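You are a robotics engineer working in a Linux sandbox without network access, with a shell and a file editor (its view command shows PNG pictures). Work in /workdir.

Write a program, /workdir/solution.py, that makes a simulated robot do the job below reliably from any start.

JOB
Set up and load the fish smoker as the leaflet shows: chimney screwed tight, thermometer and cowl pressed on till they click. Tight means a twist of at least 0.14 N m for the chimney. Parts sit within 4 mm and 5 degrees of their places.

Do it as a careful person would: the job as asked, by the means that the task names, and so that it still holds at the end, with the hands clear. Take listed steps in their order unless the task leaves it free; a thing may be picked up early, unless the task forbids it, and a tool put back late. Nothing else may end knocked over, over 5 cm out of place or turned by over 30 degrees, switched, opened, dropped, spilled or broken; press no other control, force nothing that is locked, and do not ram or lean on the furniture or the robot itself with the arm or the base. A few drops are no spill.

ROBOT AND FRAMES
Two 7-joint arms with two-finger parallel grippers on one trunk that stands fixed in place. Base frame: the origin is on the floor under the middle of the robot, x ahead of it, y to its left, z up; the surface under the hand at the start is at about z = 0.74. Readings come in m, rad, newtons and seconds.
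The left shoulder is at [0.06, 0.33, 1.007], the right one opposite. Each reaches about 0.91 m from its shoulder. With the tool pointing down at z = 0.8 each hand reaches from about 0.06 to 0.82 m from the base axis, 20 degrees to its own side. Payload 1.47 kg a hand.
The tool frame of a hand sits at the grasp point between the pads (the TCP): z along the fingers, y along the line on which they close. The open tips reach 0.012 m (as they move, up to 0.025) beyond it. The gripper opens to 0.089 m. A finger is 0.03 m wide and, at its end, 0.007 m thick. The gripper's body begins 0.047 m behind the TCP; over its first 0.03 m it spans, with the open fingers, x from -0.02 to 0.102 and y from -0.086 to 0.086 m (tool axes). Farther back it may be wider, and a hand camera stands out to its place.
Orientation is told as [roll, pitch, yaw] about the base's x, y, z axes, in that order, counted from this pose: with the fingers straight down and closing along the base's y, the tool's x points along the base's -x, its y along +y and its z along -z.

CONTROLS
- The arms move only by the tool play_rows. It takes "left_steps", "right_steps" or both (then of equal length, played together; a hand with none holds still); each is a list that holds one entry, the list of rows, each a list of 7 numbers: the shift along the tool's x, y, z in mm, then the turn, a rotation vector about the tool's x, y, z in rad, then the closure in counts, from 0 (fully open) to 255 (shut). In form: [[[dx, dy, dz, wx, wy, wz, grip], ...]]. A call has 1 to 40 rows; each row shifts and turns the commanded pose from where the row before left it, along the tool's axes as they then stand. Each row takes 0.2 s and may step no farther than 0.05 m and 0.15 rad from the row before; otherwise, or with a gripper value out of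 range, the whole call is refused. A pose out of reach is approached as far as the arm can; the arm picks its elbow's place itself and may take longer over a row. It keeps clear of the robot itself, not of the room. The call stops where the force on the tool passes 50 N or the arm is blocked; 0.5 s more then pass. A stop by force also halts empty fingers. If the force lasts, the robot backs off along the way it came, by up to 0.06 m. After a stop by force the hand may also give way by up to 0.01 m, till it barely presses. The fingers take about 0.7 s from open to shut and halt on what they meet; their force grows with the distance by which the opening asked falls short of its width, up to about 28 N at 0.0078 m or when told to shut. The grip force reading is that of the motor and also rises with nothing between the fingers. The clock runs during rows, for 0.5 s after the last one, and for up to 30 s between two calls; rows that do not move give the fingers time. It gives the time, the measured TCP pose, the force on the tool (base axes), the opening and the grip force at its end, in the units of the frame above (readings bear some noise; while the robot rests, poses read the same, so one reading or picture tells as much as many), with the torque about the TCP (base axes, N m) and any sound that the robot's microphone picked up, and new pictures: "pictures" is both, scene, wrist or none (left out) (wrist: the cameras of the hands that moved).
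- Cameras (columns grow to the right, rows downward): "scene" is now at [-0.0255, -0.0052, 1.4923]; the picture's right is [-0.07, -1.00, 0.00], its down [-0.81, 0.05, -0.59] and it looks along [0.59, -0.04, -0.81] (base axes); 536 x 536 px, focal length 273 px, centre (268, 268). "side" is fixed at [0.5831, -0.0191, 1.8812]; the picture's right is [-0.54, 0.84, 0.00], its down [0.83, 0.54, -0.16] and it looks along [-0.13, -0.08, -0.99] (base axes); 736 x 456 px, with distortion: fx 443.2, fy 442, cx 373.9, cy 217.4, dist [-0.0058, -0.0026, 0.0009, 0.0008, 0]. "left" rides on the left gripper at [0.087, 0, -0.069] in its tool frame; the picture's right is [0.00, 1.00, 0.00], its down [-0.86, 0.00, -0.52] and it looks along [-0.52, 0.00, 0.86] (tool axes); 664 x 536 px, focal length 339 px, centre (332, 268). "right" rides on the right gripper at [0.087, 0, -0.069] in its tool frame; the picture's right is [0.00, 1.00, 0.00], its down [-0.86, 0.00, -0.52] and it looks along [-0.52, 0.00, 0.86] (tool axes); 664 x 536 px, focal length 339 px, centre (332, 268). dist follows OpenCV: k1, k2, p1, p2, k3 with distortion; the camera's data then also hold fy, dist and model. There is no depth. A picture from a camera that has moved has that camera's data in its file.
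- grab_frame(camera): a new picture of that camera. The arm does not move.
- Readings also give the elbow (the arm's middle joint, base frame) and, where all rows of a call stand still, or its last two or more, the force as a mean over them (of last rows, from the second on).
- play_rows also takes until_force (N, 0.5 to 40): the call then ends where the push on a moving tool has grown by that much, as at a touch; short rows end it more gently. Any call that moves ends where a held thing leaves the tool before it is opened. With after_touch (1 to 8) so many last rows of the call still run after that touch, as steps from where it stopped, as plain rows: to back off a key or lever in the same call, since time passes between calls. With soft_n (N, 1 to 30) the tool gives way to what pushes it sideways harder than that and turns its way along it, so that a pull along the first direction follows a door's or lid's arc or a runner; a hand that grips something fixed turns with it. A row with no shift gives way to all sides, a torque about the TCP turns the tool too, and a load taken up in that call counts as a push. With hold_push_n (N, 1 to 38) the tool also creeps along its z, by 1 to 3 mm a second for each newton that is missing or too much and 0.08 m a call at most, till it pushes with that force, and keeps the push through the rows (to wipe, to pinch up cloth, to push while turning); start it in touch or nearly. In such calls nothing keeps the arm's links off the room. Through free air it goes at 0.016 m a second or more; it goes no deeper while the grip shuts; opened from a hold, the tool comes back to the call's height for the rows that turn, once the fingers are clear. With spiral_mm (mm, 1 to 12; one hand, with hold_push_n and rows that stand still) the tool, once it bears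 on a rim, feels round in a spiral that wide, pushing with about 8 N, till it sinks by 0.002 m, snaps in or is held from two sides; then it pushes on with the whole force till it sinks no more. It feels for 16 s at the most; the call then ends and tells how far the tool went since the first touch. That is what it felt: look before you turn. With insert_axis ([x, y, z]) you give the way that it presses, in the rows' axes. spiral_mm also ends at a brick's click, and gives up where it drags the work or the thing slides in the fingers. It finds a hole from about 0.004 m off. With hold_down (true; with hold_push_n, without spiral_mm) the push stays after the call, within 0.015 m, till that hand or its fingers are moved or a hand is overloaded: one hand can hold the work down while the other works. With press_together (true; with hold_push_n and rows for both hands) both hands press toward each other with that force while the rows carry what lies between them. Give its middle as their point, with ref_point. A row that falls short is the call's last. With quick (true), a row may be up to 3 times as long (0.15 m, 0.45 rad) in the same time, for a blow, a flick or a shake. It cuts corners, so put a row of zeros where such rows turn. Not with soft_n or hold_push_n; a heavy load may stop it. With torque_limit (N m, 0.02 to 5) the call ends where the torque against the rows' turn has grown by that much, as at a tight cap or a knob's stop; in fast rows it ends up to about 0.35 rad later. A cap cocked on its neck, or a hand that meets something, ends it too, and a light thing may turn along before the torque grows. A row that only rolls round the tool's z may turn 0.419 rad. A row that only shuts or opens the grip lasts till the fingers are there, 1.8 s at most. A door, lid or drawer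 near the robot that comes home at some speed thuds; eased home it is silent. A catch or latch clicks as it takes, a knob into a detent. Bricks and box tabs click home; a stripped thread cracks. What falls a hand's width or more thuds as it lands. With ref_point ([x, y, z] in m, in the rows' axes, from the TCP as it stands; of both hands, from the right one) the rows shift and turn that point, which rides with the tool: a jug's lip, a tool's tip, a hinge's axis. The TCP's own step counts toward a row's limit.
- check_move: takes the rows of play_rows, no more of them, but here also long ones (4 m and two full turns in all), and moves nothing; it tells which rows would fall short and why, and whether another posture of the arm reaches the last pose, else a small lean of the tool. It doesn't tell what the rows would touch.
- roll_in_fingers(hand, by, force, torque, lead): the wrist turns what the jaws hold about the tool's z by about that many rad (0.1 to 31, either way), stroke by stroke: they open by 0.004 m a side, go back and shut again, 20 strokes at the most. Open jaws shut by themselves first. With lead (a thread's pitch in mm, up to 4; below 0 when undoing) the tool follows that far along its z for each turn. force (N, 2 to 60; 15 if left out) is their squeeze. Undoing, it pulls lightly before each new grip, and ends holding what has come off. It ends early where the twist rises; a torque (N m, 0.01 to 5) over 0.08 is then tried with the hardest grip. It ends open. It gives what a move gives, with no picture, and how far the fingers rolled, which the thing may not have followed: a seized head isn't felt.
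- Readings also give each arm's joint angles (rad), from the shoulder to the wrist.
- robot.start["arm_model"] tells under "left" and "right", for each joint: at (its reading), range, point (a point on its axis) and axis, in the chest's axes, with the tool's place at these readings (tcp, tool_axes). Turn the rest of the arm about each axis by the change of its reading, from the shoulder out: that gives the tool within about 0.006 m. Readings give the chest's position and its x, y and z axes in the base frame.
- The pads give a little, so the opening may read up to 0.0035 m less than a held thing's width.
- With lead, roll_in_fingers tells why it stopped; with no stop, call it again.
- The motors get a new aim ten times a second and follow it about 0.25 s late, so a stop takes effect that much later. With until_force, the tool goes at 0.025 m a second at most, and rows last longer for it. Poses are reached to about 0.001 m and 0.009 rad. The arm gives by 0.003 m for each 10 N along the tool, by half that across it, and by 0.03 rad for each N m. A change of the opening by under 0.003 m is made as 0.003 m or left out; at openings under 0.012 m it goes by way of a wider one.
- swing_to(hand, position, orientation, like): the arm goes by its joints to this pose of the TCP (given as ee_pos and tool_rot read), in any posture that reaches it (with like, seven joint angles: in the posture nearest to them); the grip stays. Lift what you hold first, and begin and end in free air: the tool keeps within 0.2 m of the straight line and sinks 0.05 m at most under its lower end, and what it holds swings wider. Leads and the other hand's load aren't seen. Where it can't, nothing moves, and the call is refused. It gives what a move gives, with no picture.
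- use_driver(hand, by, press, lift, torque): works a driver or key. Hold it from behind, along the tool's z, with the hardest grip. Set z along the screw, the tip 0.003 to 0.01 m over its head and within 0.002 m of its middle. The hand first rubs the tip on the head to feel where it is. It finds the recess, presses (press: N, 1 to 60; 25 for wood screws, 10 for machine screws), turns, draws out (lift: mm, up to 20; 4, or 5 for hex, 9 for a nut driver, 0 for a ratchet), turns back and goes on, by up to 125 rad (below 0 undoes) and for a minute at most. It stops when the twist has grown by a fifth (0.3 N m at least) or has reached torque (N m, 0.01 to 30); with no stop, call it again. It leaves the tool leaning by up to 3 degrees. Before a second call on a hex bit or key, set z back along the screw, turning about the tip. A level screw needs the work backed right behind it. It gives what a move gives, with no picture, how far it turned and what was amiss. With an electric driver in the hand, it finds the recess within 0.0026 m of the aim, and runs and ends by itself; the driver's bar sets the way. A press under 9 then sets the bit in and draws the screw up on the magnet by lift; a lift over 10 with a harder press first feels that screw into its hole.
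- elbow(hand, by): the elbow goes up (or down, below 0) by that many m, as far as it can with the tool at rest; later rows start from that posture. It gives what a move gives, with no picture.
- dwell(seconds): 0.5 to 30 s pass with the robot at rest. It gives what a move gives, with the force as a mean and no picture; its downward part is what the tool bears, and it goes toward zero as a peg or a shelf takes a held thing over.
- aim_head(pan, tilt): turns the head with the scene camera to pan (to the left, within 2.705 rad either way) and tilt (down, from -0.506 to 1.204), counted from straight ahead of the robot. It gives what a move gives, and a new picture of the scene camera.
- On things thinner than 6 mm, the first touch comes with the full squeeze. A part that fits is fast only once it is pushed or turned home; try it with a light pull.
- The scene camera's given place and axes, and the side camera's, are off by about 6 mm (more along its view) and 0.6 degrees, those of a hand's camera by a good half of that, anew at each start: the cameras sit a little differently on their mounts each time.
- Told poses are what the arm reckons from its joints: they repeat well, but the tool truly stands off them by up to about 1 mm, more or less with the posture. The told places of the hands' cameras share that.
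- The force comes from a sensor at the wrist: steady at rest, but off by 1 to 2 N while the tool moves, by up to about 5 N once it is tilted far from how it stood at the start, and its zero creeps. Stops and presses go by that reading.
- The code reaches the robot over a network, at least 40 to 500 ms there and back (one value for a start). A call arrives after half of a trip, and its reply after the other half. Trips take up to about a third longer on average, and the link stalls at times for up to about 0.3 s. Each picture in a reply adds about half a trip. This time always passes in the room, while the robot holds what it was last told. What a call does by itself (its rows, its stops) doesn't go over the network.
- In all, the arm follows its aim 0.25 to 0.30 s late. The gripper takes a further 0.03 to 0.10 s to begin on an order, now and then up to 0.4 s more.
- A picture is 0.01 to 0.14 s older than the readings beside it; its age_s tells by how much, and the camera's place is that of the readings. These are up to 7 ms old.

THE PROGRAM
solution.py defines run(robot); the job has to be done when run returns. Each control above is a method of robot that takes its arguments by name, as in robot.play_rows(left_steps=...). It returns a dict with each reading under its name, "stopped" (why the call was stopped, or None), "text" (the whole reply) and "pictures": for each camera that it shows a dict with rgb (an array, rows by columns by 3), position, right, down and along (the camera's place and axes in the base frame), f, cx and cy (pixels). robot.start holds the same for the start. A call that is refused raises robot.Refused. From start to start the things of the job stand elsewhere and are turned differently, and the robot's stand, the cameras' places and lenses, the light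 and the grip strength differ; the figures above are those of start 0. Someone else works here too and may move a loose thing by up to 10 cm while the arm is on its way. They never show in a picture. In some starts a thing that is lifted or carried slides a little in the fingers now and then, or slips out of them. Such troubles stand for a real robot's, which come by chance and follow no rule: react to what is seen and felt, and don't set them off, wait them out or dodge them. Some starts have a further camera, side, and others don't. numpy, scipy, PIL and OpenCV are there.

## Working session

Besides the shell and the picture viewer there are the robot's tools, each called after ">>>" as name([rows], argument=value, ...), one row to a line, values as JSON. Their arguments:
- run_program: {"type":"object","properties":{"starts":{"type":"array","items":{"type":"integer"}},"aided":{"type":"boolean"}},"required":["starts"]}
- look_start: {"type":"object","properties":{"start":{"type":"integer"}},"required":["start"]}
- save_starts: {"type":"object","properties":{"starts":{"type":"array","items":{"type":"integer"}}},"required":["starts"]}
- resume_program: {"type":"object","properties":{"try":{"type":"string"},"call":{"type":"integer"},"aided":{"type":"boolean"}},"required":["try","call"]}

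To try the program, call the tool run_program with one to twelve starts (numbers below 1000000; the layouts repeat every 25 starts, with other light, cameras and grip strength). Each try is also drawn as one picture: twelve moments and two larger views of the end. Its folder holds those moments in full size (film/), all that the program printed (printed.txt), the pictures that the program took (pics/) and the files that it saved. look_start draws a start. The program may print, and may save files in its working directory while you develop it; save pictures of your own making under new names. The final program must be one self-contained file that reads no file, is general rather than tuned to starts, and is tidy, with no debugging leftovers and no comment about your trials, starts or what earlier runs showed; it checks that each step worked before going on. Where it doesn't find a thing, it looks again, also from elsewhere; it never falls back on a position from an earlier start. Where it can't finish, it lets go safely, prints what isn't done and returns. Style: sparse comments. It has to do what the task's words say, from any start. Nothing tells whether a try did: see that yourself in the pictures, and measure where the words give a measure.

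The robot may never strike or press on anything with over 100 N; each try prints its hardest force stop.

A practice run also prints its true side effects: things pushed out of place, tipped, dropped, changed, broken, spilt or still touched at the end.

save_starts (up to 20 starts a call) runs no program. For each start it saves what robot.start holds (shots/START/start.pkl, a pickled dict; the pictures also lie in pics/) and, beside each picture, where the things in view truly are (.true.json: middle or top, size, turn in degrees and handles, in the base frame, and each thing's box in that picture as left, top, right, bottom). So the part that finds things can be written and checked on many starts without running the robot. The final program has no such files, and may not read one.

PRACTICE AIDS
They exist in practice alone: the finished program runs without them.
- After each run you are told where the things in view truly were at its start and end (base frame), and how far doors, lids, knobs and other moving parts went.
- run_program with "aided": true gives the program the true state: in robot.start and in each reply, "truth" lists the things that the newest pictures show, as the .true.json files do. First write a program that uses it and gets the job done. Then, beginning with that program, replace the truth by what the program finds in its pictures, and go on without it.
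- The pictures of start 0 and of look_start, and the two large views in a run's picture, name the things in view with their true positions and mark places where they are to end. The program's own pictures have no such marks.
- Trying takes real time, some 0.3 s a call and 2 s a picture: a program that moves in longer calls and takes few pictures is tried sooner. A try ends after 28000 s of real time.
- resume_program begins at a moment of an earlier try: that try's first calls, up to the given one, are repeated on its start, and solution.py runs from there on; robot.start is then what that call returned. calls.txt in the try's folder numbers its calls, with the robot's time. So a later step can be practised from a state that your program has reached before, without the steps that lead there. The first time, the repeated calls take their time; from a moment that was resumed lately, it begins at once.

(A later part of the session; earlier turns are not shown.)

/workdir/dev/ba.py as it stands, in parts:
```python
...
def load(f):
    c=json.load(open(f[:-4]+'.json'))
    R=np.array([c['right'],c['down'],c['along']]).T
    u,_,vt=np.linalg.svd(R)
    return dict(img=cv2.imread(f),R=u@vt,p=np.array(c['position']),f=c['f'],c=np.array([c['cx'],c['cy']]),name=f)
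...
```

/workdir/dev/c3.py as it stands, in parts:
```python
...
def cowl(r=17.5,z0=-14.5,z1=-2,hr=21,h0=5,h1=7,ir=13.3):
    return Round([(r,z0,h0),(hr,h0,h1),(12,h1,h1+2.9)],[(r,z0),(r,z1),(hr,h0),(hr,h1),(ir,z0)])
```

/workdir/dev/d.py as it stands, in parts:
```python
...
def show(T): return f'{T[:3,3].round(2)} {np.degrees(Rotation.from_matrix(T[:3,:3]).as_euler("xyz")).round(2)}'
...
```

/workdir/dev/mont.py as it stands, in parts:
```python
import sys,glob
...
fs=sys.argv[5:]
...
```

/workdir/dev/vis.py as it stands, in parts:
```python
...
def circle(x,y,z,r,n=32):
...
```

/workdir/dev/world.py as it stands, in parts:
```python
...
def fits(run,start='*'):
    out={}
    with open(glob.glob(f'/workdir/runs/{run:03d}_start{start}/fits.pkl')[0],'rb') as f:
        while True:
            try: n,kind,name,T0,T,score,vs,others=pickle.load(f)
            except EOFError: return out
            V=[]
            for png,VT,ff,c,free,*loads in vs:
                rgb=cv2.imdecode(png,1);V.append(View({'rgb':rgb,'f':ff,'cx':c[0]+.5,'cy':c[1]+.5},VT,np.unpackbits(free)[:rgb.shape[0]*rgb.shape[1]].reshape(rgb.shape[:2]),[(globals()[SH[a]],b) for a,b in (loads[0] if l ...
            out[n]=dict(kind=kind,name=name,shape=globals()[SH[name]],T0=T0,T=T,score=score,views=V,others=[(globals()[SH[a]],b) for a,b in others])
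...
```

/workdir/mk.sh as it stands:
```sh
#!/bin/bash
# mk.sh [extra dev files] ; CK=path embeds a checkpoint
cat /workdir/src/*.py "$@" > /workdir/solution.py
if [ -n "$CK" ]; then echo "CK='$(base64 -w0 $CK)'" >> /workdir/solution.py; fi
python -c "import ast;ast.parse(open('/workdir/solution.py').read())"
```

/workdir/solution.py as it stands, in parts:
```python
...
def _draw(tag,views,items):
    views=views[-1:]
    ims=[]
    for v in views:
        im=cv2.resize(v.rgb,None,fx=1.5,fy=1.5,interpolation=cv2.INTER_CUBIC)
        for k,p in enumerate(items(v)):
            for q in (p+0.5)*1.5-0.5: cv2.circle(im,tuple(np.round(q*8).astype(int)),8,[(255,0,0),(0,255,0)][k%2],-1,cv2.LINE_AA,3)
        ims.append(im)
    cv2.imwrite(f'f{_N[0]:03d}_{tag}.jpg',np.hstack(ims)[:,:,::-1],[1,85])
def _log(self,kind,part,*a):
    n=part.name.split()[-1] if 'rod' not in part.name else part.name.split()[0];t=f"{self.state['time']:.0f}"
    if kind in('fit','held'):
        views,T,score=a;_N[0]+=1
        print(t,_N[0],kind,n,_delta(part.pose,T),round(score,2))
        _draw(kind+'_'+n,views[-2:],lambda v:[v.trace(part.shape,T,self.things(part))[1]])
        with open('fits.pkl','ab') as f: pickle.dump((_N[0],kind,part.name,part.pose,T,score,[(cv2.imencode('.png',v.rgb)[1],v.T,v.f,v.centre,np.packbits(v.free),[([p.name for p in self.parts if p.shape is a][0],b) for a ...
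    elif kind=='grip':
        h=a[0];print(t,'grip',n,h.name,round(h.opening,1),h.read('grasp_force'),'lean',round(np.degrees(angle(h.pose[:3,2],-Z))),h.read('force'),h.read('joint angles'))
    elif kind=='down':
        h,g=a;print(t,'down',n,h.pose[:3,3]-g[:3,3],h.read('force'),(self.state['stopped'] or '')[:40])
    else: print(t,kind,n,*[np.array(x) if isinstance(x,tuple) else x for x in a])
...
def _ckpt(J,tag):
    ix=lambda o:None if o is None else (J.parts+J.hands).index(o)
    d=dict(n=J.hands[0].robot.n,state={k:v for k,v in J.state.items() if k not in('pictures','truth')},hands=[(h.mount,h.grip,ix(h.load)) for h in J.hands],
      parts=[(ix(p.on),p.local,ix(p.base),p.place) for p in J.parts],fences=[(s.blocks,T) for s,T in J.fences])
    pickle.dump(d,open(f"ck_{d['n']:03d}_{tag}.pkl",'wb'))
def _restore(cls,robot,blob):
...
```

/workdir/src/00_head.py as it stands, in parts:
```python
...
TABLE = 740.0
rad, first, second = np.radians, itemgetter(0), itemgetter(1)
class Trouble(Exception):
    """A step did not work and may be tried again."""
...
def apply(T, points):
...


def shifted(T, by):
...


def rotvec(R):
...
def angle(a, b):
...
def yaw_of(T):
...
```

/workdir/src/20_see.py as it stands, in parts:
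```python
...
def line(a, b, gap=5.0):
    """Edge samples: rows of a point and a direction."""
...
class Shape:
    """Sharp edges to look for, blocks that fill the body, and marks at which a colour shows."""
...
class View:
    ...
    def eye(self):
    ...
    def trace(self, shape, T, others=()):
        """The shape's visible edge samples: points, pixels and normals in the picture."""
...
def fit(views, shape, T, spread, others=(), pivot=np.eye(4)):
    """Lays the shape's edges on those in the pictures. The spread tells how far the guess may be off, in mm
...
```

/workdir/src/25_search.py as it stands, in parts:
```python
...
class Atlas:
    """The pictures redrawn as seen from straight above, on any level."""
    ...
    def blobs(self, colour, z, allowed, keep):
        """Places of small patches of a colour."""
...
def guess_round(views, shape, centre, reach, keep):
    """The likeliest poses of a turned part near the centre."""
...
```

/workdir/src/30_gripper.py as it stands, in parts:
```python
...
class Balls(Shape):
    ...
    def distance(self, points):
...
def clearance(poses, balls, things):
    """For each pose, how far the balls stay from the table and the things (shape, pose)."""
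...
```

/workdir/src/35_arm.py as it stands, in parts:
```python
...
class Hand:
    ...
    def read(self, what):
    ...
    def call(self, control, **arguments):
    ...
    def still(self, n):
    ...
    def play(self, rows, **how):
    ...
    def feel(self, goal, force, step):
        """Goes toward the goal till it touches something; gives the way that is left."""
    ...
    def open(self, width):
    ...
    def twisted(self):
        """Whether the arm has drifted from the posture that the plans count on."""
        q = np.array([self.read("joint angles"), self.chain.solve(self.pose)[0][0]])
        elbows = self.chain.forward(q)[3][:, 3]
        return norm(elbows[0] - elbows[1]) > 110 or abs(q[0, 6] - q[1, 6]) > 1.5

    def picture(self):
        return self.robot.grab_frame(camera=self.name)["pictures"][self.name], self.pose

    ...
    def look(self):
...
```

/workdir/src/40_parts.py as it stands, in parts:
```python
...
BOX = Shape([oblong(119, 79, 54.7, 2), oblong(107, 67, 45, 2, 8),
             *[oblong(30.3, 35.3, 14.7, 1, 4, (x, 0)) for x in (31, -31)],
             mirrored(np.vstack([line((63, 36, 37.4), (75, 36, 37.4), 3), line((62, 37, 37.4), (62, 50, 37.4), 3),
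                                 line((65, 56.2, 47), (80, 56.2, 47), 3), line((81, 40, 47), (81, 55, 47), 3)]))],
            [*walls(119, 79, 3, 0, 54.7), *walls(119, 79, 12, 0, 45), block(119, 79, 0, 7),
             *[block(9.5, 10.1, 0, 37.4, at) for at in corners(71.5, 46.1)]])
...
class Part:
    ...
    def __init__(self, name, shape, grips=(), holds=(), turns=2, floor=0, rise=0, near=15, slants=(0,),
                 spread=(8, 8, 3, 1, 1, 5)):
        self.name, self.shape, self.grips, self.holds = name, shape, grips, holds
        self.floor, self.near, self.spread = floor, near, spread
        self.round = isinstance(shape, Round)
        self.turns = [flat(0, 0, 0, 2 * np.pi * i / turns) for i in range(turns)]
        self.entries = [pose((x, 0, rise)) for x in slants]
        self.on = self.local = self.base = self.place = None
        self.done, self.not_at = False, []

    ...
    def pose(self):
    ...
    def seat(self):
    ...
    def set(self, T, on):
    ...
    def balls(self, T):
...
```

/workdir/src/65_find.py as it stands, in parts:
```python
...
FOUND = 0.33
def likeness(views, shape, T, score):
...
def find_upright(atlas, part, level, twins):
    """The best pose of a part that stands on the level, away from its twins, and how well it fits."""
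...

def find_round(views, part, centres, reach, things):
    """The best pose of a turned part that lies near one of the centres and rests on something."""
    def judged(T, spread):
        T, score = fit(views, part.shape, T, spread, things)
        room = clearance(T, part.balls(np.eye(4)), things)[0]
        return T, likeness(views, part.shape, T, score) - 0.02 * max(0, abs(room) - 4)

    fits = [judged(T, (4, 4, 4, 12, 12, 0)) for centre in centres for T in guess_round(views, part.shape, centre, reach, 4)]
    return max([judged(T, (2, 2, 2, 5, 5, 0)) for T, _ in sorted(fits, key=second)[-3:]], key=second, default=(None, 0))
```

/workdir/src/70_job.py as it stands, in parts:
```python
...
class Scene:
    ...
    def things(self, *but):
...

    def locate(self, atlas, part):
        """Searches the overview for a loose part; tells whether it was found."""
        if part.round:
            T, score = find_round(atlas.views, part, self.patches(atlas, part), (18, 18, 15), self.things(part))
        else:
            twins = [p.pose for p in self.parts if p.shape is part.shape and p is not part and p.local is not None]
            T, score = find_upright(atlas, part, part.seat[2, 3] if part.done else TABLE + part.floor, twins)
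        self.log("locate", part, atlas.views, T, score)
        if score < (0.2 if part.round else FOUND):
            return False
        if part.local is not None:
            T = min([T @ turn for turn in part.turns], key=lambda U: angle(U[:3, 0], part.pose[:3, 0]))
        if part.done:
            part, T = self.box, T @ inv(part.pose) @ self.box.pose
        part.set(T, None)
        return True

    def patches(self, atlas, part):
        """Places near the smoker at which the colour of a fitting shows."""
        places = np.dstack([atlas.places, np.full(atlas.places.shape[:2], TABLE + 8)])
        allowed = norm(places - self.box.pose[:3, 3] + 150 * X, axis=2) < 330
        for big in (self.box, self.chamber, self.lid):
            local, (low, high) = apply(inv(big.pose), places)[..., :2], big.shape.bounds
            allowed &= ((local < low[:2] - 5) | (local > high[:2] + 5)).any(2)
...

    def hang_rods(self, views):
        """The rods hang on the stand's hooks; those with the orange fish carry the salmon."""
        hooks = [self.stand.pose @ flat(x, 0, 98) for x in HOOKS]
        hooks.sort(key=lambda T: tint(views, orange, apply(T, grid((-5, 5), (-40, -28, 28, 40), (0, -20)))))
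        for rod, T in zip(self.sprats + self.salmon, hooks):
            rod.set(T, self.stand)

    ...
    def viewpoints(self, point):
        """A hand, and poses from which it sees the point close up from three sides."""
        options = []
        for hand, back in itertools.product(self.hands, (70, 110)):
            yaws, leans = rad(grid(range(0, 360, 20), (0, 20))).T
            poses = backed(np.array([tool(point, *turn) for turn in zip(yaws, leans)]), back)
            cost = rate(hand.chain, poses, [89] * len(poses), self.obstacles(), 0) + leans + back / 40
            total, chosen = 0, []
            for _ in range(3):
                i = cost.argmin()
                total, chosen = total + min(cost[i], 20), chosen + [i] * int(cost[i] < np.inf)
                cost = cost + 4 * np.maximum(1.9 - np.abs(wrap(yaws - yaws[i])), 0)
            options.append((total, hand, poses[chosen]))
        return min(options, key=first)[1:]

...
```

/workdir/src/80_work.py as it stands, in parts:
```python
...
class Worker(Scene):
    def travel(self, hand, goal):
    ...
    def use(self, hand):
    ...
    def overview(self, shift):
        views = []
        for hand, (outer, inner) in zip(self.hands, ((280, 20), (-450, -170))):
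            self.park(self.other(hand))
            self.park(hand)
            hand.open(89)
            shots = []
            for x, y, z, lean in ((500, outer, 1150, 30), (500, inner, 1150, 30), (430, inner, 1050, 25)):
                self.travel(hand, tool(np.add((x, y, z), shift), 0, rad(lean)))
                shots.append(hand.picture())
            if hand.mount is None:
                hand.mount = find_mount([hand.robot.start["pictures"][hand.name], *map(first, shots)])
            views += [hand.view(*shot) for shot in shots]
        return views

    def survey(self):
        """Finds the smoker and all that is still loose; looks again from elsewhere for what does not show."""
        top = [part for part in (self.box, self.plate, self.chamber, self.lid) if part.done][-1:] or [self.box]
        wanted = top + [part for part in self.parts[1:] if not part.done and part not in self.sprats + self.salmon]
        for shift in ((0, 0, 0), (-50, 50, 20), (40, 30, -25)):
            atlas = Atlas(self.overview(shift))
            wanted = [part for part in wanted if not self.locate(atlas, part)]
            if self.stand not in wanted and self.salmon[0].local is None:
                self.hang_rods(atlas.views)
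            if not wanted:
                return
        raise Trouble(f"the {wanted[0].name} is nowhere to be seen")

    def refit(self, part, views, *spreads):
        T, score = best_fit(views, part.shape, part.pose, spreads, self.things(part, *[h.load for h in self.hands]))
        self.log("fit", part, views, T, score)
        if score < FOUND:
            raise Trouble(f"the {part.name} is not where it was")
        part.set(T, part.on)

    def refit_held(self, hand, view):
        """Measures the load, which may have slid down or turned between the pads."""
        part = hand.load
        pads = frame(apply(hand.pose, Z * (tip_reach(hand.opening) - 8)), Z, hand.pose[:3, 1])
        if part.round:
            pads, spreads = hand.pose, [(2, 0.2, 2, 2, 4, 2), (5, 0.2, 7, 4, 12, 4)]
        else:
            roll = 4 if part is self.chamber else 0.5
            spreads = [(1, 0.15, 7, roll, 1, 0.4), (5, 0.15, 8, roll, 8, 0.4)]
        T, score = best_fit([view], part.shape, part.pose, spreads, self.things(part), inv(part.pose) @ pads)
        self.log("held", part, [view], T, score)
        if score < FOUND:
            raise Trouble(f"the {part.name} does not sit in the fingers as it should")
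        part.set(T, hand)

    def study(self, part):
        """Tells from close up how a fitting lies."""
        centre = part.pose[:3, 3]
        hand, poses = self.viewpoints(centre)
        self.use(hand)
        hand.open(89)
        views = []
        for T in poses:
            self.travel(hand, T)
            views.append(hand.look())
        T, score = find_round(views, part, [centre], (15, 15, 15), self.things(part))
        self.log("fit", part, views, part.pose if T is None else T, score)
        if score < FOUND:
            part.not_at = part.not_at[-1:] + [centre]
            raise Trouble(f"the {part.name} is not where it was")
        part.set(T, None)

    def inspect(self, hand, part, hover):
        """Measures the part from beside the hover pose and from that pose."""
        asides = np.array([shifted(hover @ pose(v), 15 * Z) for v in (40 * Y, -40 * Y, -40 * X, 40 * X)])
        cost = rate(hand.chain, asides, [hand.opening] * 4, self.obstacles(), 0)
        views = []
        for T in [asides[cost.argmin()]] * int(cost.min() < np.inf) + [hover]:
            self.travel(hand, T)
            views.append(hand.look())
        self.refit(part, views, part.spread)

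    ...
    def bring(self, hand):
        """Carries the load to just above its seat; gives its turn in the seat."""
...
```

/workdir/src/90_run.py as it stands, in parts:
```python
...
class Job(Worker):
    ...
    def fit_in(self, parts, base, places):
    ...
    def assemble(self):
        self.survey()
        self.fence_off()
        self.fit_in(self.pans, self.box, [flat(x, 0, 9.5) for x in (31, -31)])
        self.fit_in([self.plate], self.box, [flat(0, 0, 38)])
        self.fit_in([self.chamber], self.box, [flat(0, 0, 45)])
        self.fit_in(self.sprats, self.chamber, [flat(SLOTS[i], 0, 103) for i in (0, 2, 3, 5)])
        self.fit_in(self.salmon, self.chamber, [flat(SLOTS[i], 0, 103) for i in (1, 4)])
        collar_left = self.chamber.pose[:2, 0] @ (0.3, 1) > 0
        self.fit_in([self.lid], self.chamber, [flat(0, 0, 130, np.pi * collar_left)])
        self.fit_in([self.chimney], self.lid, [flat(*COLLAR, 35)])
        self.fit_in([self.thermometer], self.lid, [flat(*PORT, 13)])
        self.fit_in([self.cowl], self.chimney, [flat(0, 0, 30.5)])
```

```bash
cd /workdir && python - <<'E'
f='/workdir/src/65_find.py';s=open(f).read()
a=s.index('def find_round')
s=s[:a]+'''def find_round(views, part, centre, things):
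    """The best pose of a turned part that lies near the centre and rests on something, and how well it fits."""
    def judged(T, spread):
        T, score = fit(views, part.shape, T, spread, things)
        room = clearance(T, part.balls(np.eye(4)), things)[0]
        return T, likeness(views, part.shape, T, score) - 0.02 * max(0, abs(room) - 4)

    fits = [judged(T, (4, 4, 4, 12, 12, 0)) for T in guess_round(views, part.shape, centre, (24, 24, 21), 6)]
    return max([judged(T, (2, 2, 2, 5, 5, 0)) for T, _ in sorted(fits, key=second)[-3:]], key=second)
'''
open(f,'w').write(s)
f='/workdir/src/70_job.py';s=open(f).read()
a=s.index('    def locate(self');b=s.index('    def hang_rods(self')
s=s[:a]+'''    def locate(self, atlas, part):
        """Searches the overview for a part that stands upright; tells whether it was found."""
        twins = [p.pose for p in self.parts if p.shape is part.shape and p is not part and p.local is not None]
        T, score = find_upright(atlas, part, part.seat[2, 3] if part.done else TABLE + part.floor, twins)
        self.log("locate", part, atlas.views, T, score)
        if score < FOUND:
            return False
        if part.local is not None:
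            T = min([T @ turn for turn in part.turns], key=lambda U: angle(U[:3, 0], part.pose[:3, 0]))
        if part.done:
            part, T = self.box, T @ inv(part.pose) @ self.box.pose
        part.set(T, None)
        return True

    def patches(self, atlas, part):
        """Places round the board at which the colour of a fitting shows, the likeliest first."""
        places = np.dstack([atlas.places, np.full(atlas.places.shape[:2], TABLE)])
        x, y = np.moveaxis(atlas.places - self.board.pose[:2, 3], 2, 0)
        allowed = (x > -130) & (x < 300) & (np.abs(y) < 330) & (BOX.distance(apply(inv(self.box.pose), places)) > 5)
        centres = atlas.blobs(part.shape.colour, TABLE + 25, allowed, 5)
        return sorted(centres, key=lambda centre: -find_round(atlas.views, part, centre, self.things(part))[1])

'''+s[b:]
s=s.replace("itertools.product(self.hands, (70, 110))","itertools.product(self.hands, (80, 120))")
open(f,'w').write(s)
f='/workdir/src/40_parts.py';s=open(f).read()
s=s.replace("self.done, self.not_at = False, []","self.done = False")
open(f,'w').write(s)
f='/workdir/src/80_work.py';s=open(f).read()
a=s.index('    def survey(self');b=s.index('    def refit(self')
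s=s[:a]+'''    def survey(self):
        """Finds the smoker and all that is still loose; looks again from elsewhere for what does not show."""
        top = [part for part in (self.box, self.plate, self.chamber, self.lid) if part.done][-1:] or [self.box]
        wanted = top + [part for part in self.parts[1:] if not part.done and part not in self.sprats + self.salmon
                        and (self.lid.done or not part.round)]
        for shift in ((0, 0, 0), (-50, 50, 20), (40, 30, -25)):
            atlas = Atlas(self.overview(shift))
            wanted = [part for part in wanted if not (self.seek if part.round else self.locate)(atlas, part)]
            if self.stand not in wanted and self.salmon[0].local is None:
                self.hang_rods(atlas.views)
            if not wanted:
                return
        raise Trouble(f"the {wanted[0].name} is nowhere to be seen")

    def seek(self, atlas, part):
        """Goes up close to patches of a fitting's colour till it is sure how the fitting lies."""
        best, part.local = (None, FOUND), None
        for centre in self.patches(atlas, part):
            hand, poses = self.viewpoints(centre)
            self.use(hand)
            views = []
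            for T in poses:
                self.travel(hand, T)
                views.append(hand.look())
            found = find_round(views, part, centre, self.things())
            self.log("study", part, views, *found)
            best = max(best, found, key=second)
            if best[1] > 0.6:
                break
        part.set(best[0], None)
        return part.local is not None

'''+s[b:]
a=s.index('    def study(self');b=s.index('    def inspect(self')
s=s[:a]+s[b:]
open(f,'w').write(s)
f='/workdir/src/90_run.py';s=open(f).read()
s=s.replace("""        if part.round:
            self.study(part)
""","").replace("        self.fit_in([self.chimney]","        self.survey()\n        self.fit_in([self.chimney]")
open(f,'w').write(s)
E
cat > dev/dbg.py <<'E'


# ---------------------------------------------------------------- dev
import pickle,time,base64,traceback
np.set_printoptions(precision=1,suppress=True,linewidth=200)
def _delta(A,B):
    D=inv(A)@B;return np.r_[D[:3,3],np.degrees(rotvec(D))]
_N=[0]
def _draw(tag,views,items):
    ims=[]
    for v in views:
        im=v.rgb.copy()
        for k,p in enumerate(items(v)):
            for q in p: cv2.circle(im,tuple(np.round(q*8).astype(int)),6,[(255,0,0),(0,255,0)][k%2],-1,cv2.LINE_AA,3)
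        ims.append(im)
    cv2.imwrite(f'f{_N[0]:03d}_{tag}.jpg',np.hstack(ims)[:,:,::-1],[1,88])
def _log(self,kind,part,*a):
    n=part.name.split()[-1] if 'rod' not in part.name else part.name.split()[0];t=f"{self.state['time']:.0f}/{self.hands[0].robot.n}"
    if kind in('fit','held','study'):
        views,T,score=a;_N[0]+=1
        print(t,_N[0],kind,n,_delta(part.pose,T) if kind!='study' else (T[:3,3],T[:3,2].round(2).tolist()),round(score,2),flush=True)
        _draw(kind+'_'+n,views if kind=='study' else views[-1:],lambda v:[v.trace(part.shape,T,self.things(part))[1]])
        with open('fits.pkl','ab') as f: pickle.dump((_N[0],kind,part.name,T if kind=='study' else part.pose,T,score,[(cv2.imencode('.png',v.rgb)[1],v.T,v.f,v.centre,np.packbits(v.free),[([p.name for p in self.parts if p.shape is a][0],b) for a,b in v.loads]) for v in views],[(p.name,p.pose) for p in self.parts if p.local is not None and p is not part]),f)
    elif kind=='locate':
        T=a[1];print(t,'locate',n,None if T is None else (T[:3,3],round(np.degrees(yaw_of(T)))),round(a[2],2))
    elif kind=='grip':
        h=a[0];print(t,'grip',n,h.name,round(h.opening,1),h.read('grasp_force'),'lean',round(np.degrees(angle(h.pose[:3,2],-Z))),h.read('force'),h.read('joint angles'))
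    elif kind=='down':
        h,g=a;print(t,'down',n,h.pose[:3,3]-g[:3,3],h.read('force'),(self.state['stopped'] or '')[:40])
    else: print(t,kind,n,*[np.array(x) if isinstance(x,tuple) else x for x in a])
Scene.log=_log
class Counted:
    def __init__(s,r,n=0): s.r,s.n,s.start,s.Refused=r,n,r.start,r.Refused
    def __getattr__(s,k):
        def f(**a):
            s.n+=1;out=getattr(s.r,k)(**a)
            if k!='grab_frame': open('texts.txt','a').write(f"--- {s.n} {k} { {x:y for x,y in a.items() if 'steps' not in x} }\n{out['text']}\n")
            return out
        return f
def _ckpt(J,tag):
    ix=lambda o:None if o is None else (J.parts+J.hands).index(o)
    d=dict(n=J.hands[0].robot.n,state={k:v for k,v in J.state.items() if k not in('pictures','truth')},hands=[(h.mount,h.grip,ix(h.load),h.origin and (h.origin[0],ix(h.origin[1]))) for h in J.hands],
      parts=[(ix(p.on),p.local,ix(p.base),p.place,p.done) for p in J.parts],fences=[(s.blocks,T) for s,T in J.fences])
    pickle.dump(d,open(f"ck_{d['n']:03d}_{tag}.pkl",'wb'))
def _restore(cls,robot,blob):
    d=pickle.loads(base64.b64decode(blob));R=Counted(robot,d['n']);R.start={**d['state'],**robot.start};J=cls(R);A=J.parts+J.hands;ob=lambda i:None if i is None else A[i]
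    for h,(m,g,l,o) in zip(J.hands,d['hands']): h.mount,h.grip,h.load,h.origin=m,g,ob(l),o and (o[0],ob(o[1]))
    for p,(o,l,b,pl,dn) in zip(J.parts,d['parts']): p.on,p.local,p.base,p.place,p.done=ob(o),l,ob(b),pl,dn
    J.fences=[(Shape([line((0,0,0),(1,0,0))],b),T) for b,T in d['fences']]
    return J
_deliver,_survey,_share,_fence,_pick=Job.deliver,Job.survey,Job.share,Job.fence_off,Job.pick
_SKIP=[False]
def _d(J,p,*a):
    if p.done: return
    _SKIP[0]=False;_deliver(J,p,*a);_ckpt(J,p.name.replace(' ','_'))
def _s(J,*a):
    if _SKIP[0] and not (J.lid.done and J.cowl.local is None): return
    _survey(J,*a);_ckpt(J,'survey')
def _p(J,p,*a):
    for h in J.hands:
        if h.load is p: return h
    h=_pick(J,p,*a)
    if p.round: _ckpt(J,'picked')
    return h
Job.deliver,Job.survey,Job.pick=_d,_s,_p
Job.share=lambda J,P,b,pl: P if len(P)>1 and P[0].base else _share(J,P,b,pl)
Job.fence_off=lambda J: J.fences or _fence(J)
def _job(robot):
    _SKIP[0]=bool(CK)
    return _restore(Job,robot,CK) if CK else Job(Counted(robot))
CK=None
E
cat > dev/x2.py <<'E'
def run(robot):
    J=_job(robot);lo=J.lower
    def lower(h,t):
        if h.load.round: raise Trouble('stop')
        lo(h,t)
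    J.lower=lower
    try: J.assemble()
    except Exception: traceback.print_exc(file=__import__('sys').stdout)
E
./mk.sh dev/dbg.py dev/x2.py
```

```text
(no output)
```

>>> run_program(starts=[10])

```text
start 10: the program ran to its end; ended at 581 s after 280 calls; force stops 0; side effects: fs flue is still touched; picture: runs/018_start10/film.png
truly, at the start (base frame, m): fire box middle [0.527, -0.091, 0.767], turned -101.0 degrees; drip plate middle [0.433, 0.294, 0.765], turned -105.0 degrees; smoke chamber middle [0.621, -0.407, 0.811], turned -90.0 degrees; wood chip pan middle [0.397, 0.123, 0.755], turned -90.0 degrees; wood chip pan middle [0.489, 0.142, 0.755], turned 90.0 degrees; sprat rod middle [0.604, 0.306, 0.81], turned -90.0 degrees; salmon rod middle [0.604, 0.142, 0.814], turned -90.0 degrees; sprat rod middle [0.604, 0.265, 0.81], turned -90.0 degrees; sprat rod middle [0.604, 0.224, 0.81], turned -90.0 degrees; salmon rod middle [0.604, 0.101, 0.814], turned -90.0 degrees; sprat rod middle [0.604, 0.183, 0.81], turned -90.0 degrees; smoker lid middle [0.449, -0.406, 0.764], turned -90.0 degrees; thermometer middle [0.376, -0.022, 0.778], turned -90.0 degrees; chimney middle [0.376, -0.09, 0.778], turned -90.0 degrees; chimney cowl middle [0.337, -0.193, 0.761], turned -143.0 degrees; fittings holder middle [0.376, -0.09, 0.763], turned -90.0 degrees
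truly, at the end (base frame, m): fire box middle [0.527, -0.091, 0.767], turned -101.0 degrees; drip plate middle [0.528, -0.09, 0.791], turned -101.0 degrees; smoke chamber middle [0.527, -0.09, 0.852], turned -101.0 degrees; wood chip pan middle [0.533, -0.06, 0.76], turned -100.0 degrees; wood chip pan middle [0.521, -0.121, 0.76], turned -100.0 degrees; sprat rod middle [0.53, -0.075, 0.86], turned -101.0 degrees; salmon rod middle [0.52, -0.138, 0.864], turned -101.0 degrees; sprat rod middle [0.541, -0.012, 0.86], turned -100.0 degrees; sprat rod middle [0.525, -0.107, 0.86], turned -101.0 degrees; salmon rod middle [0.537, -0.044, 0.864], turned -101.0 degrees; sprat rod middle [0.513, -0.169, 0.86], turned -101.0 degrees; smoker lid middle [0.527, -0.091, 0.935], turned -101.0 degrees; thermometer middle [0.376, -0.022, 0.778], turned -90.0 degrees; chimney middle [0.516, -0.154, 0.97], turned -160.0 degrees; chimney cowl middle [0.337, -0.193, 0.76], turned -143.0 degrees; fittings holder middle [0.377, -0.09, 0.763], turned -90.0 degrees
.1  0. ] 0.64
370/204 58 held salmon [ 0.   0.9  1.5  0.8 -0.  -0. ] 0.62
370/204 59 fit chamber [-0.  -0.2 -0.6  0.3 -0.   0.1] 0.59
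376/206 down salmon [ 1.  -0.4  0.5] [-0.2  0.5  0.8] stopped in row 16 (left hand): the force
379/209 60 fit salmon [-0.1 -0.5 -0.9 -0.2 -0.3  0.1] 0.68
379/209 misfit salmon [0.9 0.3]
391/215 61 fit lid [ 0.3  0.5 -0.8 -0.2 -0.1  0.1] 0.63
400/220 grip lid right 18.0 27.0 lean 0 [ 0.4  0.3 -0.7] [-0.1  0.1 -0.1  2.5  0.   0.5 -0.2]
404/222 62 held lid [ 0.1  0.4 -0.2 -0.1  0.  -0.1] 0.55
404/222 63 fit chamber [ 3.6 -3.9 -0.1 -0.2  0.1  0.4] 0.44
406/224 64 held lid [-0.   0.   0.  -0.  -0.   0.1] 0.56
406/224 65 fit chamber [-3.5  1.2 -1.6 -0.3 -0.1 -0.4] 0.52
412/226 down lid [ 0.3 -0.4  0.5] [-0.3  0.2 -3.4] stopped in row 15 (right hand): the forc
414/229 66 fit lid [ 0.1 -0.3 -0.1 -0.2 -0.1 -0. ] 0.62
414/229 misfit lid [0.5 0.1]
444/245 locate lid (array([526.9, -91. , 913.8]), -101) 0.46
444/245 locate rod (array([605.4, 204.4, 738.8]), -90) 0.43
444/245 locate board (array([374.5, -89.9, 740.6]), -90) 0.48
482/252 67 study chimney (array([376.3, -89.8, 776.8]), [-0.01, -0.01, 1.0]) 0.63
522/258 68 study thermometer (array([375.3, -22.1, 775.8]), [0.04, -0.0, 1.0]) 0.62
545/264 69 study cowl (array([ 337.2, -192.9,  758.9]), [-0.31, -0.21, 0.93]) 0.76
565/271 70 fit chimney [-0.4 -0.9 -0.4 -0.8 -0.2 -0. ] 0.51
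575/276 grip chimney right 27.6 27.1 lean 1 [0.5 0.8 2. ] [ 0.8  0.  -0.2  2.5 -0.   0.6 -1.7]
579/278 71 held chimney [ 0.1 -0.1 -0.7  0.2  0.3  0. ] 0.46
579/278 72 fit lid [ 0.1  1.6 -1.9 -0.3 -0.5  0.9] 0.57
581/280 73 held chimney [ 0.  -0.  -0.1  0.   0.   0. ] 0.47
581/280 74 fit lid [ 0.1  0.1 -1.8 -0.3 -0.5 -0. ] 0.57
Traceback (most recent call last):
  File "solution.py", line 1379, in run
    try: J.assemble()
         ~~~~~~~~~~^^
  File "solution.py", line 1299, in assemble
    self.fit_in([self.chimney], self.lid, [flat(*COLLAR, 35)])
    ~~~~~~~~~~~^^^^^^^^^^^^^^^^^^^^^^^^^^^^^^^^^^^^^^^^^^^^^^^
  File "solution.py", line 1286, in fit_in
    self.deliver(part)
    ~~~~~~~~~~~~^^^^^^
  File "solution.py", line 1356, in _d
    _SKIP[0]=False;_deliver(J,p,*a);_ckpt(J,p.name.replace(' ','_'))
                   ~~~~~~~~^^^^^^^^
  File "solution.py", line 1280, in deliver
    self.lower(hand, self.bring(hand))
    ~~~~~~~~~~^^^^^^^^^^^^^^^^^^^^^^^^
  File "solution.py", line 1376, in lower
    if h.load.round: raise Trouble('stop')
                     ^^^^^^^^^^^^^^^^^^^^^
<run_path>.Trouble: stop
```

```bash
cd /workdir && ls runs/018_start10 | grep -v jpg && head -c 7500 runs/018_start10/printed.txt | cut -c1-110; tail -n 25 runs/018_start10/texts.txt
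```

```text
calls.txt
ck_018_survey.pkl
ck_037_wood_chip_pan.pkl
ck_056_wood_chip_pan.pkl
ck_075_drip_plate.pkl
ck_094_smoke_chamber.pkl
ck_114_sprat_rod.pkl
ck_133_sprat_rod.pkl
ck_152_sprat_rod.pkl
ck_171_sprat_rod.pkl
ck_190_salmon_rod.pkl
ck_209_salmon_rod.pkl
ck_229_smoker_lid.pkl
ck_264_survey.pkl
ck_276_picked.pkl
film
film.png
fits.pkl
pics
printed.txt
solution.py
texts.txt
38/18 locate box (array([528.3, -91.3, 739.1]), -101) 0.57
38/18 locate rod (array([605.6, 204.7, 738.1]), -90) 0.69
38/18 locate board (array([375.3, -90. , 739.2]), -90) 0.58
38/18 locate pan (array([489.7, 142.3, 742.9]), 90) 0.79
38/18 locate pan (array([396.3, 123.1, 743.6]), 90) 0.76
38/18 locate plate (array([434.1, 296.4, 747.3]), 75) 0.69
38/18 locate chamber (array([ 618.2, -406. ,  742.7]), -90) 0.56
38/18 locate lid (array([ 446.9, -405.3,  743.4]), -90) 0.6
60/23 1 fit pan [-0.   1.8  1.5 -1.2  0.9 -0.5] 0.65
70/28 grip pan right 50.0 27.1 lean 1 [0.6 0.3 0.3] [ 0.6  0.8  0.3  1.4 -0.3  0.9 -2.2]
77/30 2 held pan [ 0.1  0.5 -1.5 -0.1 -0.4 -0.2] 0.79
77/30 3 fit box [-0.1 -2.9 -0.7 -0.3 -0.1  0. ] 0.76
79/32 4 held pan [-0.  -0.4 -0.2 -0.4  0.1 -0. ] 0.82
79/32 5 fit box [-0.   0.1 -0.9 -0.4 -0.1  0. ] 0.72
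84/34 down pan [0.6 0.6 1. ] [0.4 0.2 0.5] stopped in row 15 (right hand): the forc
87/37 6 fit pan [-0.8  4.   4.1  2.5  0.4  0.1] 0.8
87/37 misfit pan [6.9 2.5]
95/42 7 fit pan [ 0.7  0.4  1.3 -0.6  0.5  0. ] 0.65
105/47 grip pan right 60.0 26.5 lean 0 [1.1 0.2 2.7] [ 0.8  0.6  0.1  1.8 -0.1  0.7 -0.6]
108/49 8 held pan [-1.2 -0.1 -0.7 -0.4  1.7 -0.1] 0.69
108/49 9 fit box [ 0.6  0.7 -0.9 -0.  -0.2 -0. ] 0.76
110/51 10 held pan [-0.1  0.2 -0.8  0.2 -0.7 -0.1] 0.78
110/51 11 fit box [-0.  -0.  -0.9  0.  -0.3 -0. ] 0.72
115/53 down pan [0.5 0.7 0.1] [0.4 0.2 0.7] stopped in row 15 (right hand): the forc
118/56 12 fit pan [ 0.6 -1.   0.8  0.4 -0.1 -0.2] 0.73
118/56 misfit pan [1.9 0.6]
126/61 13 fit plate [-3.2  1.8  1.9 -0.   0.6  0.1] 0.74
135/66 grip plate right 8.0 27.0 lean 16 [-0.3 -0.3  0.1] [ 1.   0.9  0.1  1.3  0.   0.7 -0.3]
140/68 14 held plate [0.9 0.1 1.8 0.3 0.  0.1] 0.67
140/68 15 fit box [-0.3 -0.  -1.2 -0.1 -0.3 -0.1] 0.68
142/70 16 held plate [-0.   0.   0.1 -0.1  0.1  0. ] 0.67
142/70 17 fit box [ 0.  -0.  -1.1 -0.  -0.3  0. ] 0.69
147/72 down plate [0.9 0.6 1. ] [-0.7 -0.3  2.5] stopped in row 15 (right hand): the forc
150/75 18 fit plate [-0.  -0.3  0.1  0.9 -0.1 -0. ] 0.74
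150/75 misfit plate [1.7 0.8]
158/80 19 fit chamber [ 1.1  2.6 -0.1  0.6 -0.1  0.1] 0.55
167/85 grip chamber right 2.8 24.6 lean 0 [-1.4  0.3  0.3] [ 0.   0.2 -0.2  2.1  0.   0.9 -1.7]
171/87 20 held chamber [-0.6 -2.7 -1.2 -1.3 -0.1  0. ] 0.57
171/87 21 fit box [ 0.8 -0.3 -1.4 -0.  -0.3 -0. ] 0.73
173/89 22 held chamber [ 0.  -0.2  0.1 -0.1  0.2  0.1] 0.53
173/89 23 fit box [ 0.1  0.1 -1.5 -0.  -0.3 -0. ] 0.72
178/91 down chamber [0.6 0.5 1.1] [-0.2 -0.2 -4.9] stopped in row 15 (right hand): the forc
181/94 24 fit chamber [ 0.8  0.3 -1.   0.1 -0.1 -0. ] 0.5
181/94 misfit chamber [0.8 0.1]
196/100 25 fit sprat [ 1.2 -1.5  0.7  0.8  0.5  0. ] 0.71
205/105 grip sprat left 6.0 25.9 lean 15 [-0.1  0.2  0.2] [ 0.   0.3  0.3  2.1 -0.3  0.5  0.5]
210/107 26 held sprat [ 0.1 -0.1 -0.8 -0.2 -0.1 -0.2] 0.65
210/107 27 fit chamber [-1.8  1.6 -0.9  0.2  0.1  0. ] 0.68
213/109 28 held sprat [-0.   0.1  0.7  0.5  0.1  0.1] 0.62
213/109 29 fit chamber [ 0.  -0.4 -0.9  0.2 -0.  -0.1] 0.58
218/111 down sprat [ 0.2 -0.3  0.1] [0.8 0.  1.4] stopped in row 17 (left hand): the force
222/114 30 fit sprat [-0.   0.2 -0.1  0.   2.   0.3] 0.62
222/114 misfit sprat [0.8 2. ]
229/119 31 fit sprat [ 1.2 -1.8  0.3  0.5  0.6 -0. ] 0.74
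238/124 grip sprat left 6.0 26.4 lean 16 [0.3 0.2 0. ] [-0.1  0.2  0.3  2.1 -0.2  0.5  0.4]
243/126 32 held sprat [-0.3 -0.7 -0.6 -0.9  0.4  0.1] 0.67
243/126 33 fit chamber [ 0.4  0.3 -1.   0.2 -0.1  0. ] 0.64
246/128 34 held sprat [ 0.   0.2  0.9  0.7 -0.1 -0. ] 0.63
246/128 35 fit chamber [-0.2 -0.5 -1.1  0.2  0.   0. ] 0.56
251/130 down sprat [ 0.4 -0.4  0.4] [0.2 0.2 0.9] stopped in row 16 (left hand): the force
254/133 36 fit sprat [ 0.2  0.1 -0.5  0.1 -0.1  0. ] 0.68
254/133 misfit sprat [0.9 0.5]
261/138 37 fit sprat [ 1.5 -1.9  1.3  0.7  0.9  0. ] 0.69
271/143 grip sprat left 6.0 26.7 lean 1 [0.2 0.5 0.5] [-0.2  0.4  0.3  1.9 -0.1  0.9  0.1]
276/145 38 held sprat [-0.1  0.2 -4.3  0.7  0.1 -0. ] 0.61
276/145 39 fit chamber [-0.1 -0.  -0.9  0.2 -0.   0.1] 0.65
278/147 40 held sprat [-0.  -0.2 -0.6 -0.4  0.1  0.1] 0.6
278/147 41 fit chamber [ 0.  -0.  -1.   0.2 -0.   0. ] 0.61
284/149 down sprat [-0.2 -0.7  1.5] [-0.4  0.4  0.4] stopped in row 15 (left hand): the force
286/152 42 fit sprat [-0.2 -0.5 -0.9 -0.   1.9  0.1] 0.63
286/152 misfit sprat [0.8 2.1]
294/157 43 fit sprat [ 1.2 -1.9  1.2  0.6  0.9 -0.1] 0.68
303/162 grip sprat left 6.0 26.0 lean 1 [-0.1  0.3  0.5] [-0.1  0.4  0.3  1.9 -0.1  0.9  0.2]
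307/164 44 held sprat [ 0.1  0.9  2.   0.9 -0.2 -0.1] 0.64
307/164 45 fit chamber [ 0.5  0.4 -0.8  0.2 -0.1 -0. ] 0.63
310/166 46 held sprat [ 0.   0.8  1.3  0.7 -0.1  0. ] 0.59
310/166 47 fit chamber [-0.4  0.5 -0.5  0.5  0.   0. ] 0.57
314/168 down sprat [ 0.1 -0.2  3.1] [ 0.1  0.7 -0.3] stopped in row 14 (left hand): the force
317/171 48 fit sprat [ 0.1  2.   0.5  0.5 -0.1 -0.2] 0.54
317/171 misfit sprat [4.3 0.8]
324/176 49 fit salmon [ 1.2 -1.7 -0.2  0.4  0.7 -0.1] 0.69
334/181 grip salmon left 6.0 26.6 lean 16 [0.2 0.4 0.1] [ 0.1  0.3  0.3  2.  -0.4  0.6  0.6]
338/183 50 held salmon [ 0.  -0.6  1.3  0.8 -0.  -0.1] 0.67
338/183 51 fit chamber [ 0.1 -0.2 -0.7  0.3 -0.1 -0. ] 0.68
341/185 52 held salmon [-0.  -0.4 -0.7 -0.1  0.1  0. ] 0.69
341/185 53 fit chamber [-0.4 -0.3 -1.   0.2  0.1 -0. ] 0.63
345/187 down salmon [ 0.6 -0.8  1.8] [0.  0.8 0.9] stopped in row 13 (left hand): the force
348/190 54 fit salmon [-0.4 -0.1 -2.   0.3  0.1  0.1] 0.71
348/190 misfit salmon [0.8 0.6]
355/195 55 fit salmon [ 1.  -1.8  0.6  0.6  1.1 -0.1] 0.68
364/200 grip salmon left 6.0 26.5 lean 1 [0.  0.3 0. ] [ 0.1  0.5  0.4  1.7 -0.2  1.   0.6]
368/202 56 held salmon [-0.  -1.1 -1.7 -0.8  0.1  0. ] 0.67
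368/202 57 fit chamber [ 0.4  0.1 -0.8  0.2 -0.1  0. ] 0.64
370/204 58 held salmon [ 0.   0.9  1.5  0.8 -0.  -0. ] 0.62
370/204 59 fit chamber [-0.  -0.2 -0.6  0.3 -0.   0.1] 0.59
376/206 down salmon [ 1.  -0.4  0.5] [-0.2  0.5  0.8] stopped in row 16 (left hand): the force
379/209 60 fit salmon [-0.1 -0.5 -0.9 -0.2 -0.3  0.1] 0.68
379/209 misfit salmon [0.9 0.3]
391/215 61 fit lid [ 0.3  0.5 -0.8 -0.2 -0.1  0.1] 0.63
400/220 grip lid right 18.0 27.0 lean 0 [ 0.4  0.3 -0.7] [-0.1  0.1 -0.1  2.5  0.   0.5 -0.2]
404/222 62 held lid [ 0.1  0.4 -0.2 -0.1  0.  -0.1] 0.55
404/222 63 fit chamber [ 3.6 -3.9 -0.1 -0.2  0.1  0.4] 0.44
406/224 64 held lid [-0.   0.   0.  -0.  -0.   0.1] 0.56
406/224 65 fit chamber [-3.5  1.2 -1.6 -0.3 -0.1 -0.4] 0.52
412/226 down lid [ 0.3 -0.4  0.5] [-0.3  0.2 -3.4] stopped in row 15 (right hand): the forc
414/229 66 fit lid [ 0.1 -0.3 -0.1 -0.2 -0.1 -0. ] 0.62
414/229 misfit lid [0.5 0.1]
444/245 locate lid (array([526.9, -91. , 913.8]), -101) 0.46
444/245 locate rod (array([605.4, 204.4, 738.8]), -90) 0.43
444/245 locate board (array([374.5, -89.9, 740.6]), -90) 0.48
482/252 67 study chimney (array([376.3, -89.8, 776.8]), [-0.01, -0.01, 1.0]) 0.63
522/258 68 study thermometer (array([375.3, -22.1, 775.8]), [0.04, -0.0, 1.0]) 0.62
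545/264 69 study cowl (array([ 337.2, -192.9,  758.9]), [-0.31, -0.21, 0.93]) 0.76
565/271 70 fit chimney [-0.4 -0.9 -0.4 -0.8 -0.2 -0. ] 0.51
575/276 grip chimney right 27.6 27.1 lean 1 [0.5 0.8 2. ] [ 0.8  0.  -0.2  2.5 -0.   0.6 -1.7]
579/278 71 held chimney [ 0.1 -0.1 -0.7  0.2  0.3  0. ] 0.46
579/278 72 fit lid [ 0.1  1.6 -1.9 -0.3 -0.5  0.9] 0.57
581/280 73 held chimney [ 0.  -0.  -0.1  0.   0.   0. ] 0.47
581/280 74 fit lid [ 0.1  0.1 -1.8 -0.3 -0.5 -0. ] 0.57
Traceback (most recent call last):
  File "s
head pan, tilt: [-0.072, 0.934]
--- 279 play_rows {'pictures': 'none'}
time: 581.0
left_ee_pos: [0.2999, 0.4399, 1.0801]
left_tool_rot: [-0.004, 0.002, 3.14]
left_force: [0.1, 0.0, 0.1]
left_mean force: [0.17, 0.1, 0.03]
left_wrist_torque: [-0.02, 0.01, 0.01]
left_opening: 0.0884
left_grasp_force: 0.1
left_joint angles: [-0.408, -0.735, -0.012, 2.335, -0.01, 1.538, -0.417]
left_elbow: [-0.0853, 0.2679, 1.26]
right_ee_pos: [0.5157, -0.1544, 1.0113]
right_tool_rot: [-0.005, -0.009, -2.014]
right_force: [0.2, 0.7, -1.8]
right_mean force: [0.51, 0.5, -1.62]
right_wrist_torque: [-0.1, 0.04, 0.01]
right_opening: 0.0276
right_grasp_force: 26.9
right_joint angles: [0.654, 0.049, -0.293, 1.857, 0.012, 1.25, -0.77]
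right_elbow: [0.1199, -0.3029, 1.2969]
right joints allow a turn about the tool's z of: [3.84, -2.269]
chest position: [-0.0001, 0.0002, 1.007]
chest axes: [[1.0, 0.0, 0.0], [0.0, 1.0, 0.0], [0.0, 0.0, 1.0]]
head pan, tilt: [-0.072, 0.934]
```

```bash
cd /workdir/runs/018_start10 && python ../../dev/mont.py /tmp/a.png 2 1 180 f063* f065* f073* f074*
```

```text
(no output)
```

View /tmp/a.png

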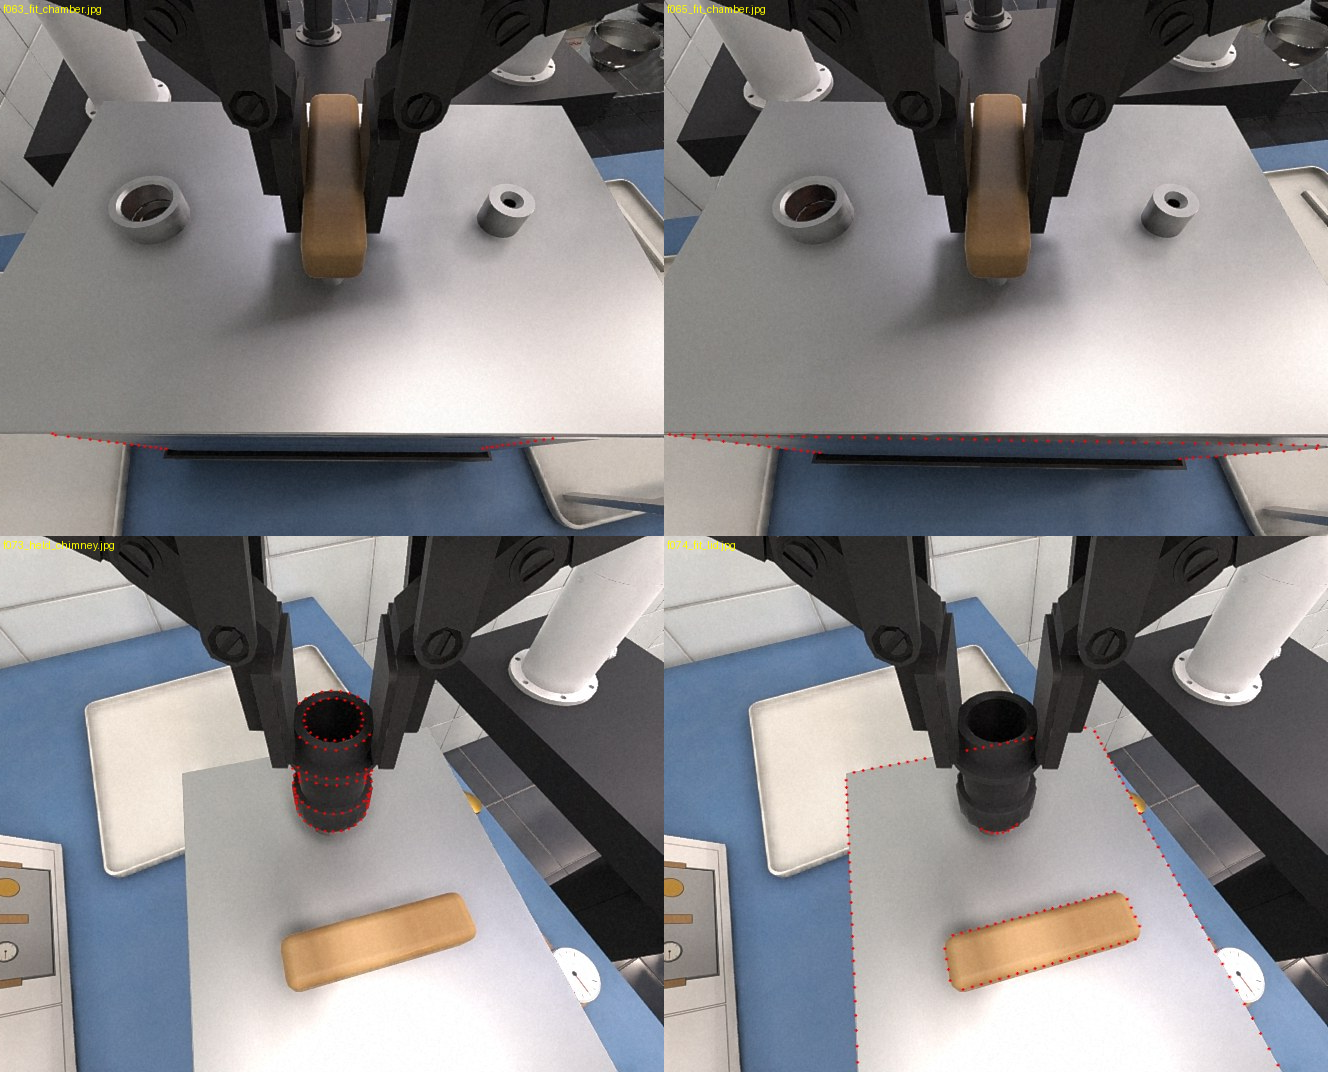

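```bash
cd /workdir && cat > dev/x4.py <<'E'
def run(robot):
    J=_job(robot);h=J.hands[1];p=J.chimney
    def rep(tag):
        off=inv(p.seat)@h.pose@p.local
        print(tag,h.robot.n,f"{J.state['time']:.0f}",off[:3,3],round(np.degrees(angle(off[:3,2],Z)),1),'F',h.read('force'),'tz',round(h.read('wrist_torque')[2],3),'open',round(h.opening,1),J.state['stopped'],[ (k,v) for k,v in J.state.items() if 'sound' in k])
    turn=J.bring(h);aim=p.seat@turn@inv(p.local);rep('above')
    h.feel(shifted(aim,-3*Z),4,1.2);rep('touch');_ckpt(J,'touch')
    cv2.imwrite('a1.png',h.picture()[0]['rgb'][:,:,::-1])
    h.play(h.still(6),hold_push_n=8,spiral_mm=3);rep('spiral')
    print(J.state['text'][:300])
    for i in range(2):
        h.call('roll_in_fingers',hand=h.name,by=20,force=20,torque=0.22,lead=2.0);rep('roll')
        print(J.state['text'][:400]);print(list(J.state))
    cv2.imwrite('a2.png',h.picture()[0]['rgb'][:,:,::-1])
E
CK=runs/018_start10/ck_276_picked.pkl ./mk.sh dev/dbg.py dev/x4.py; tail -n 8 runs/018_start10/calls.txt | cut -c1-150
```

```text
273 568.6 s play_rows
274 569.9 s play_rows
275 573.0 s play_rows
276 574.6 s play_rows
277 579.0 s play_rows
278 579.1 s grab_frame
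279 581.0 s play_rows
280 581.1 s grab_frame
```

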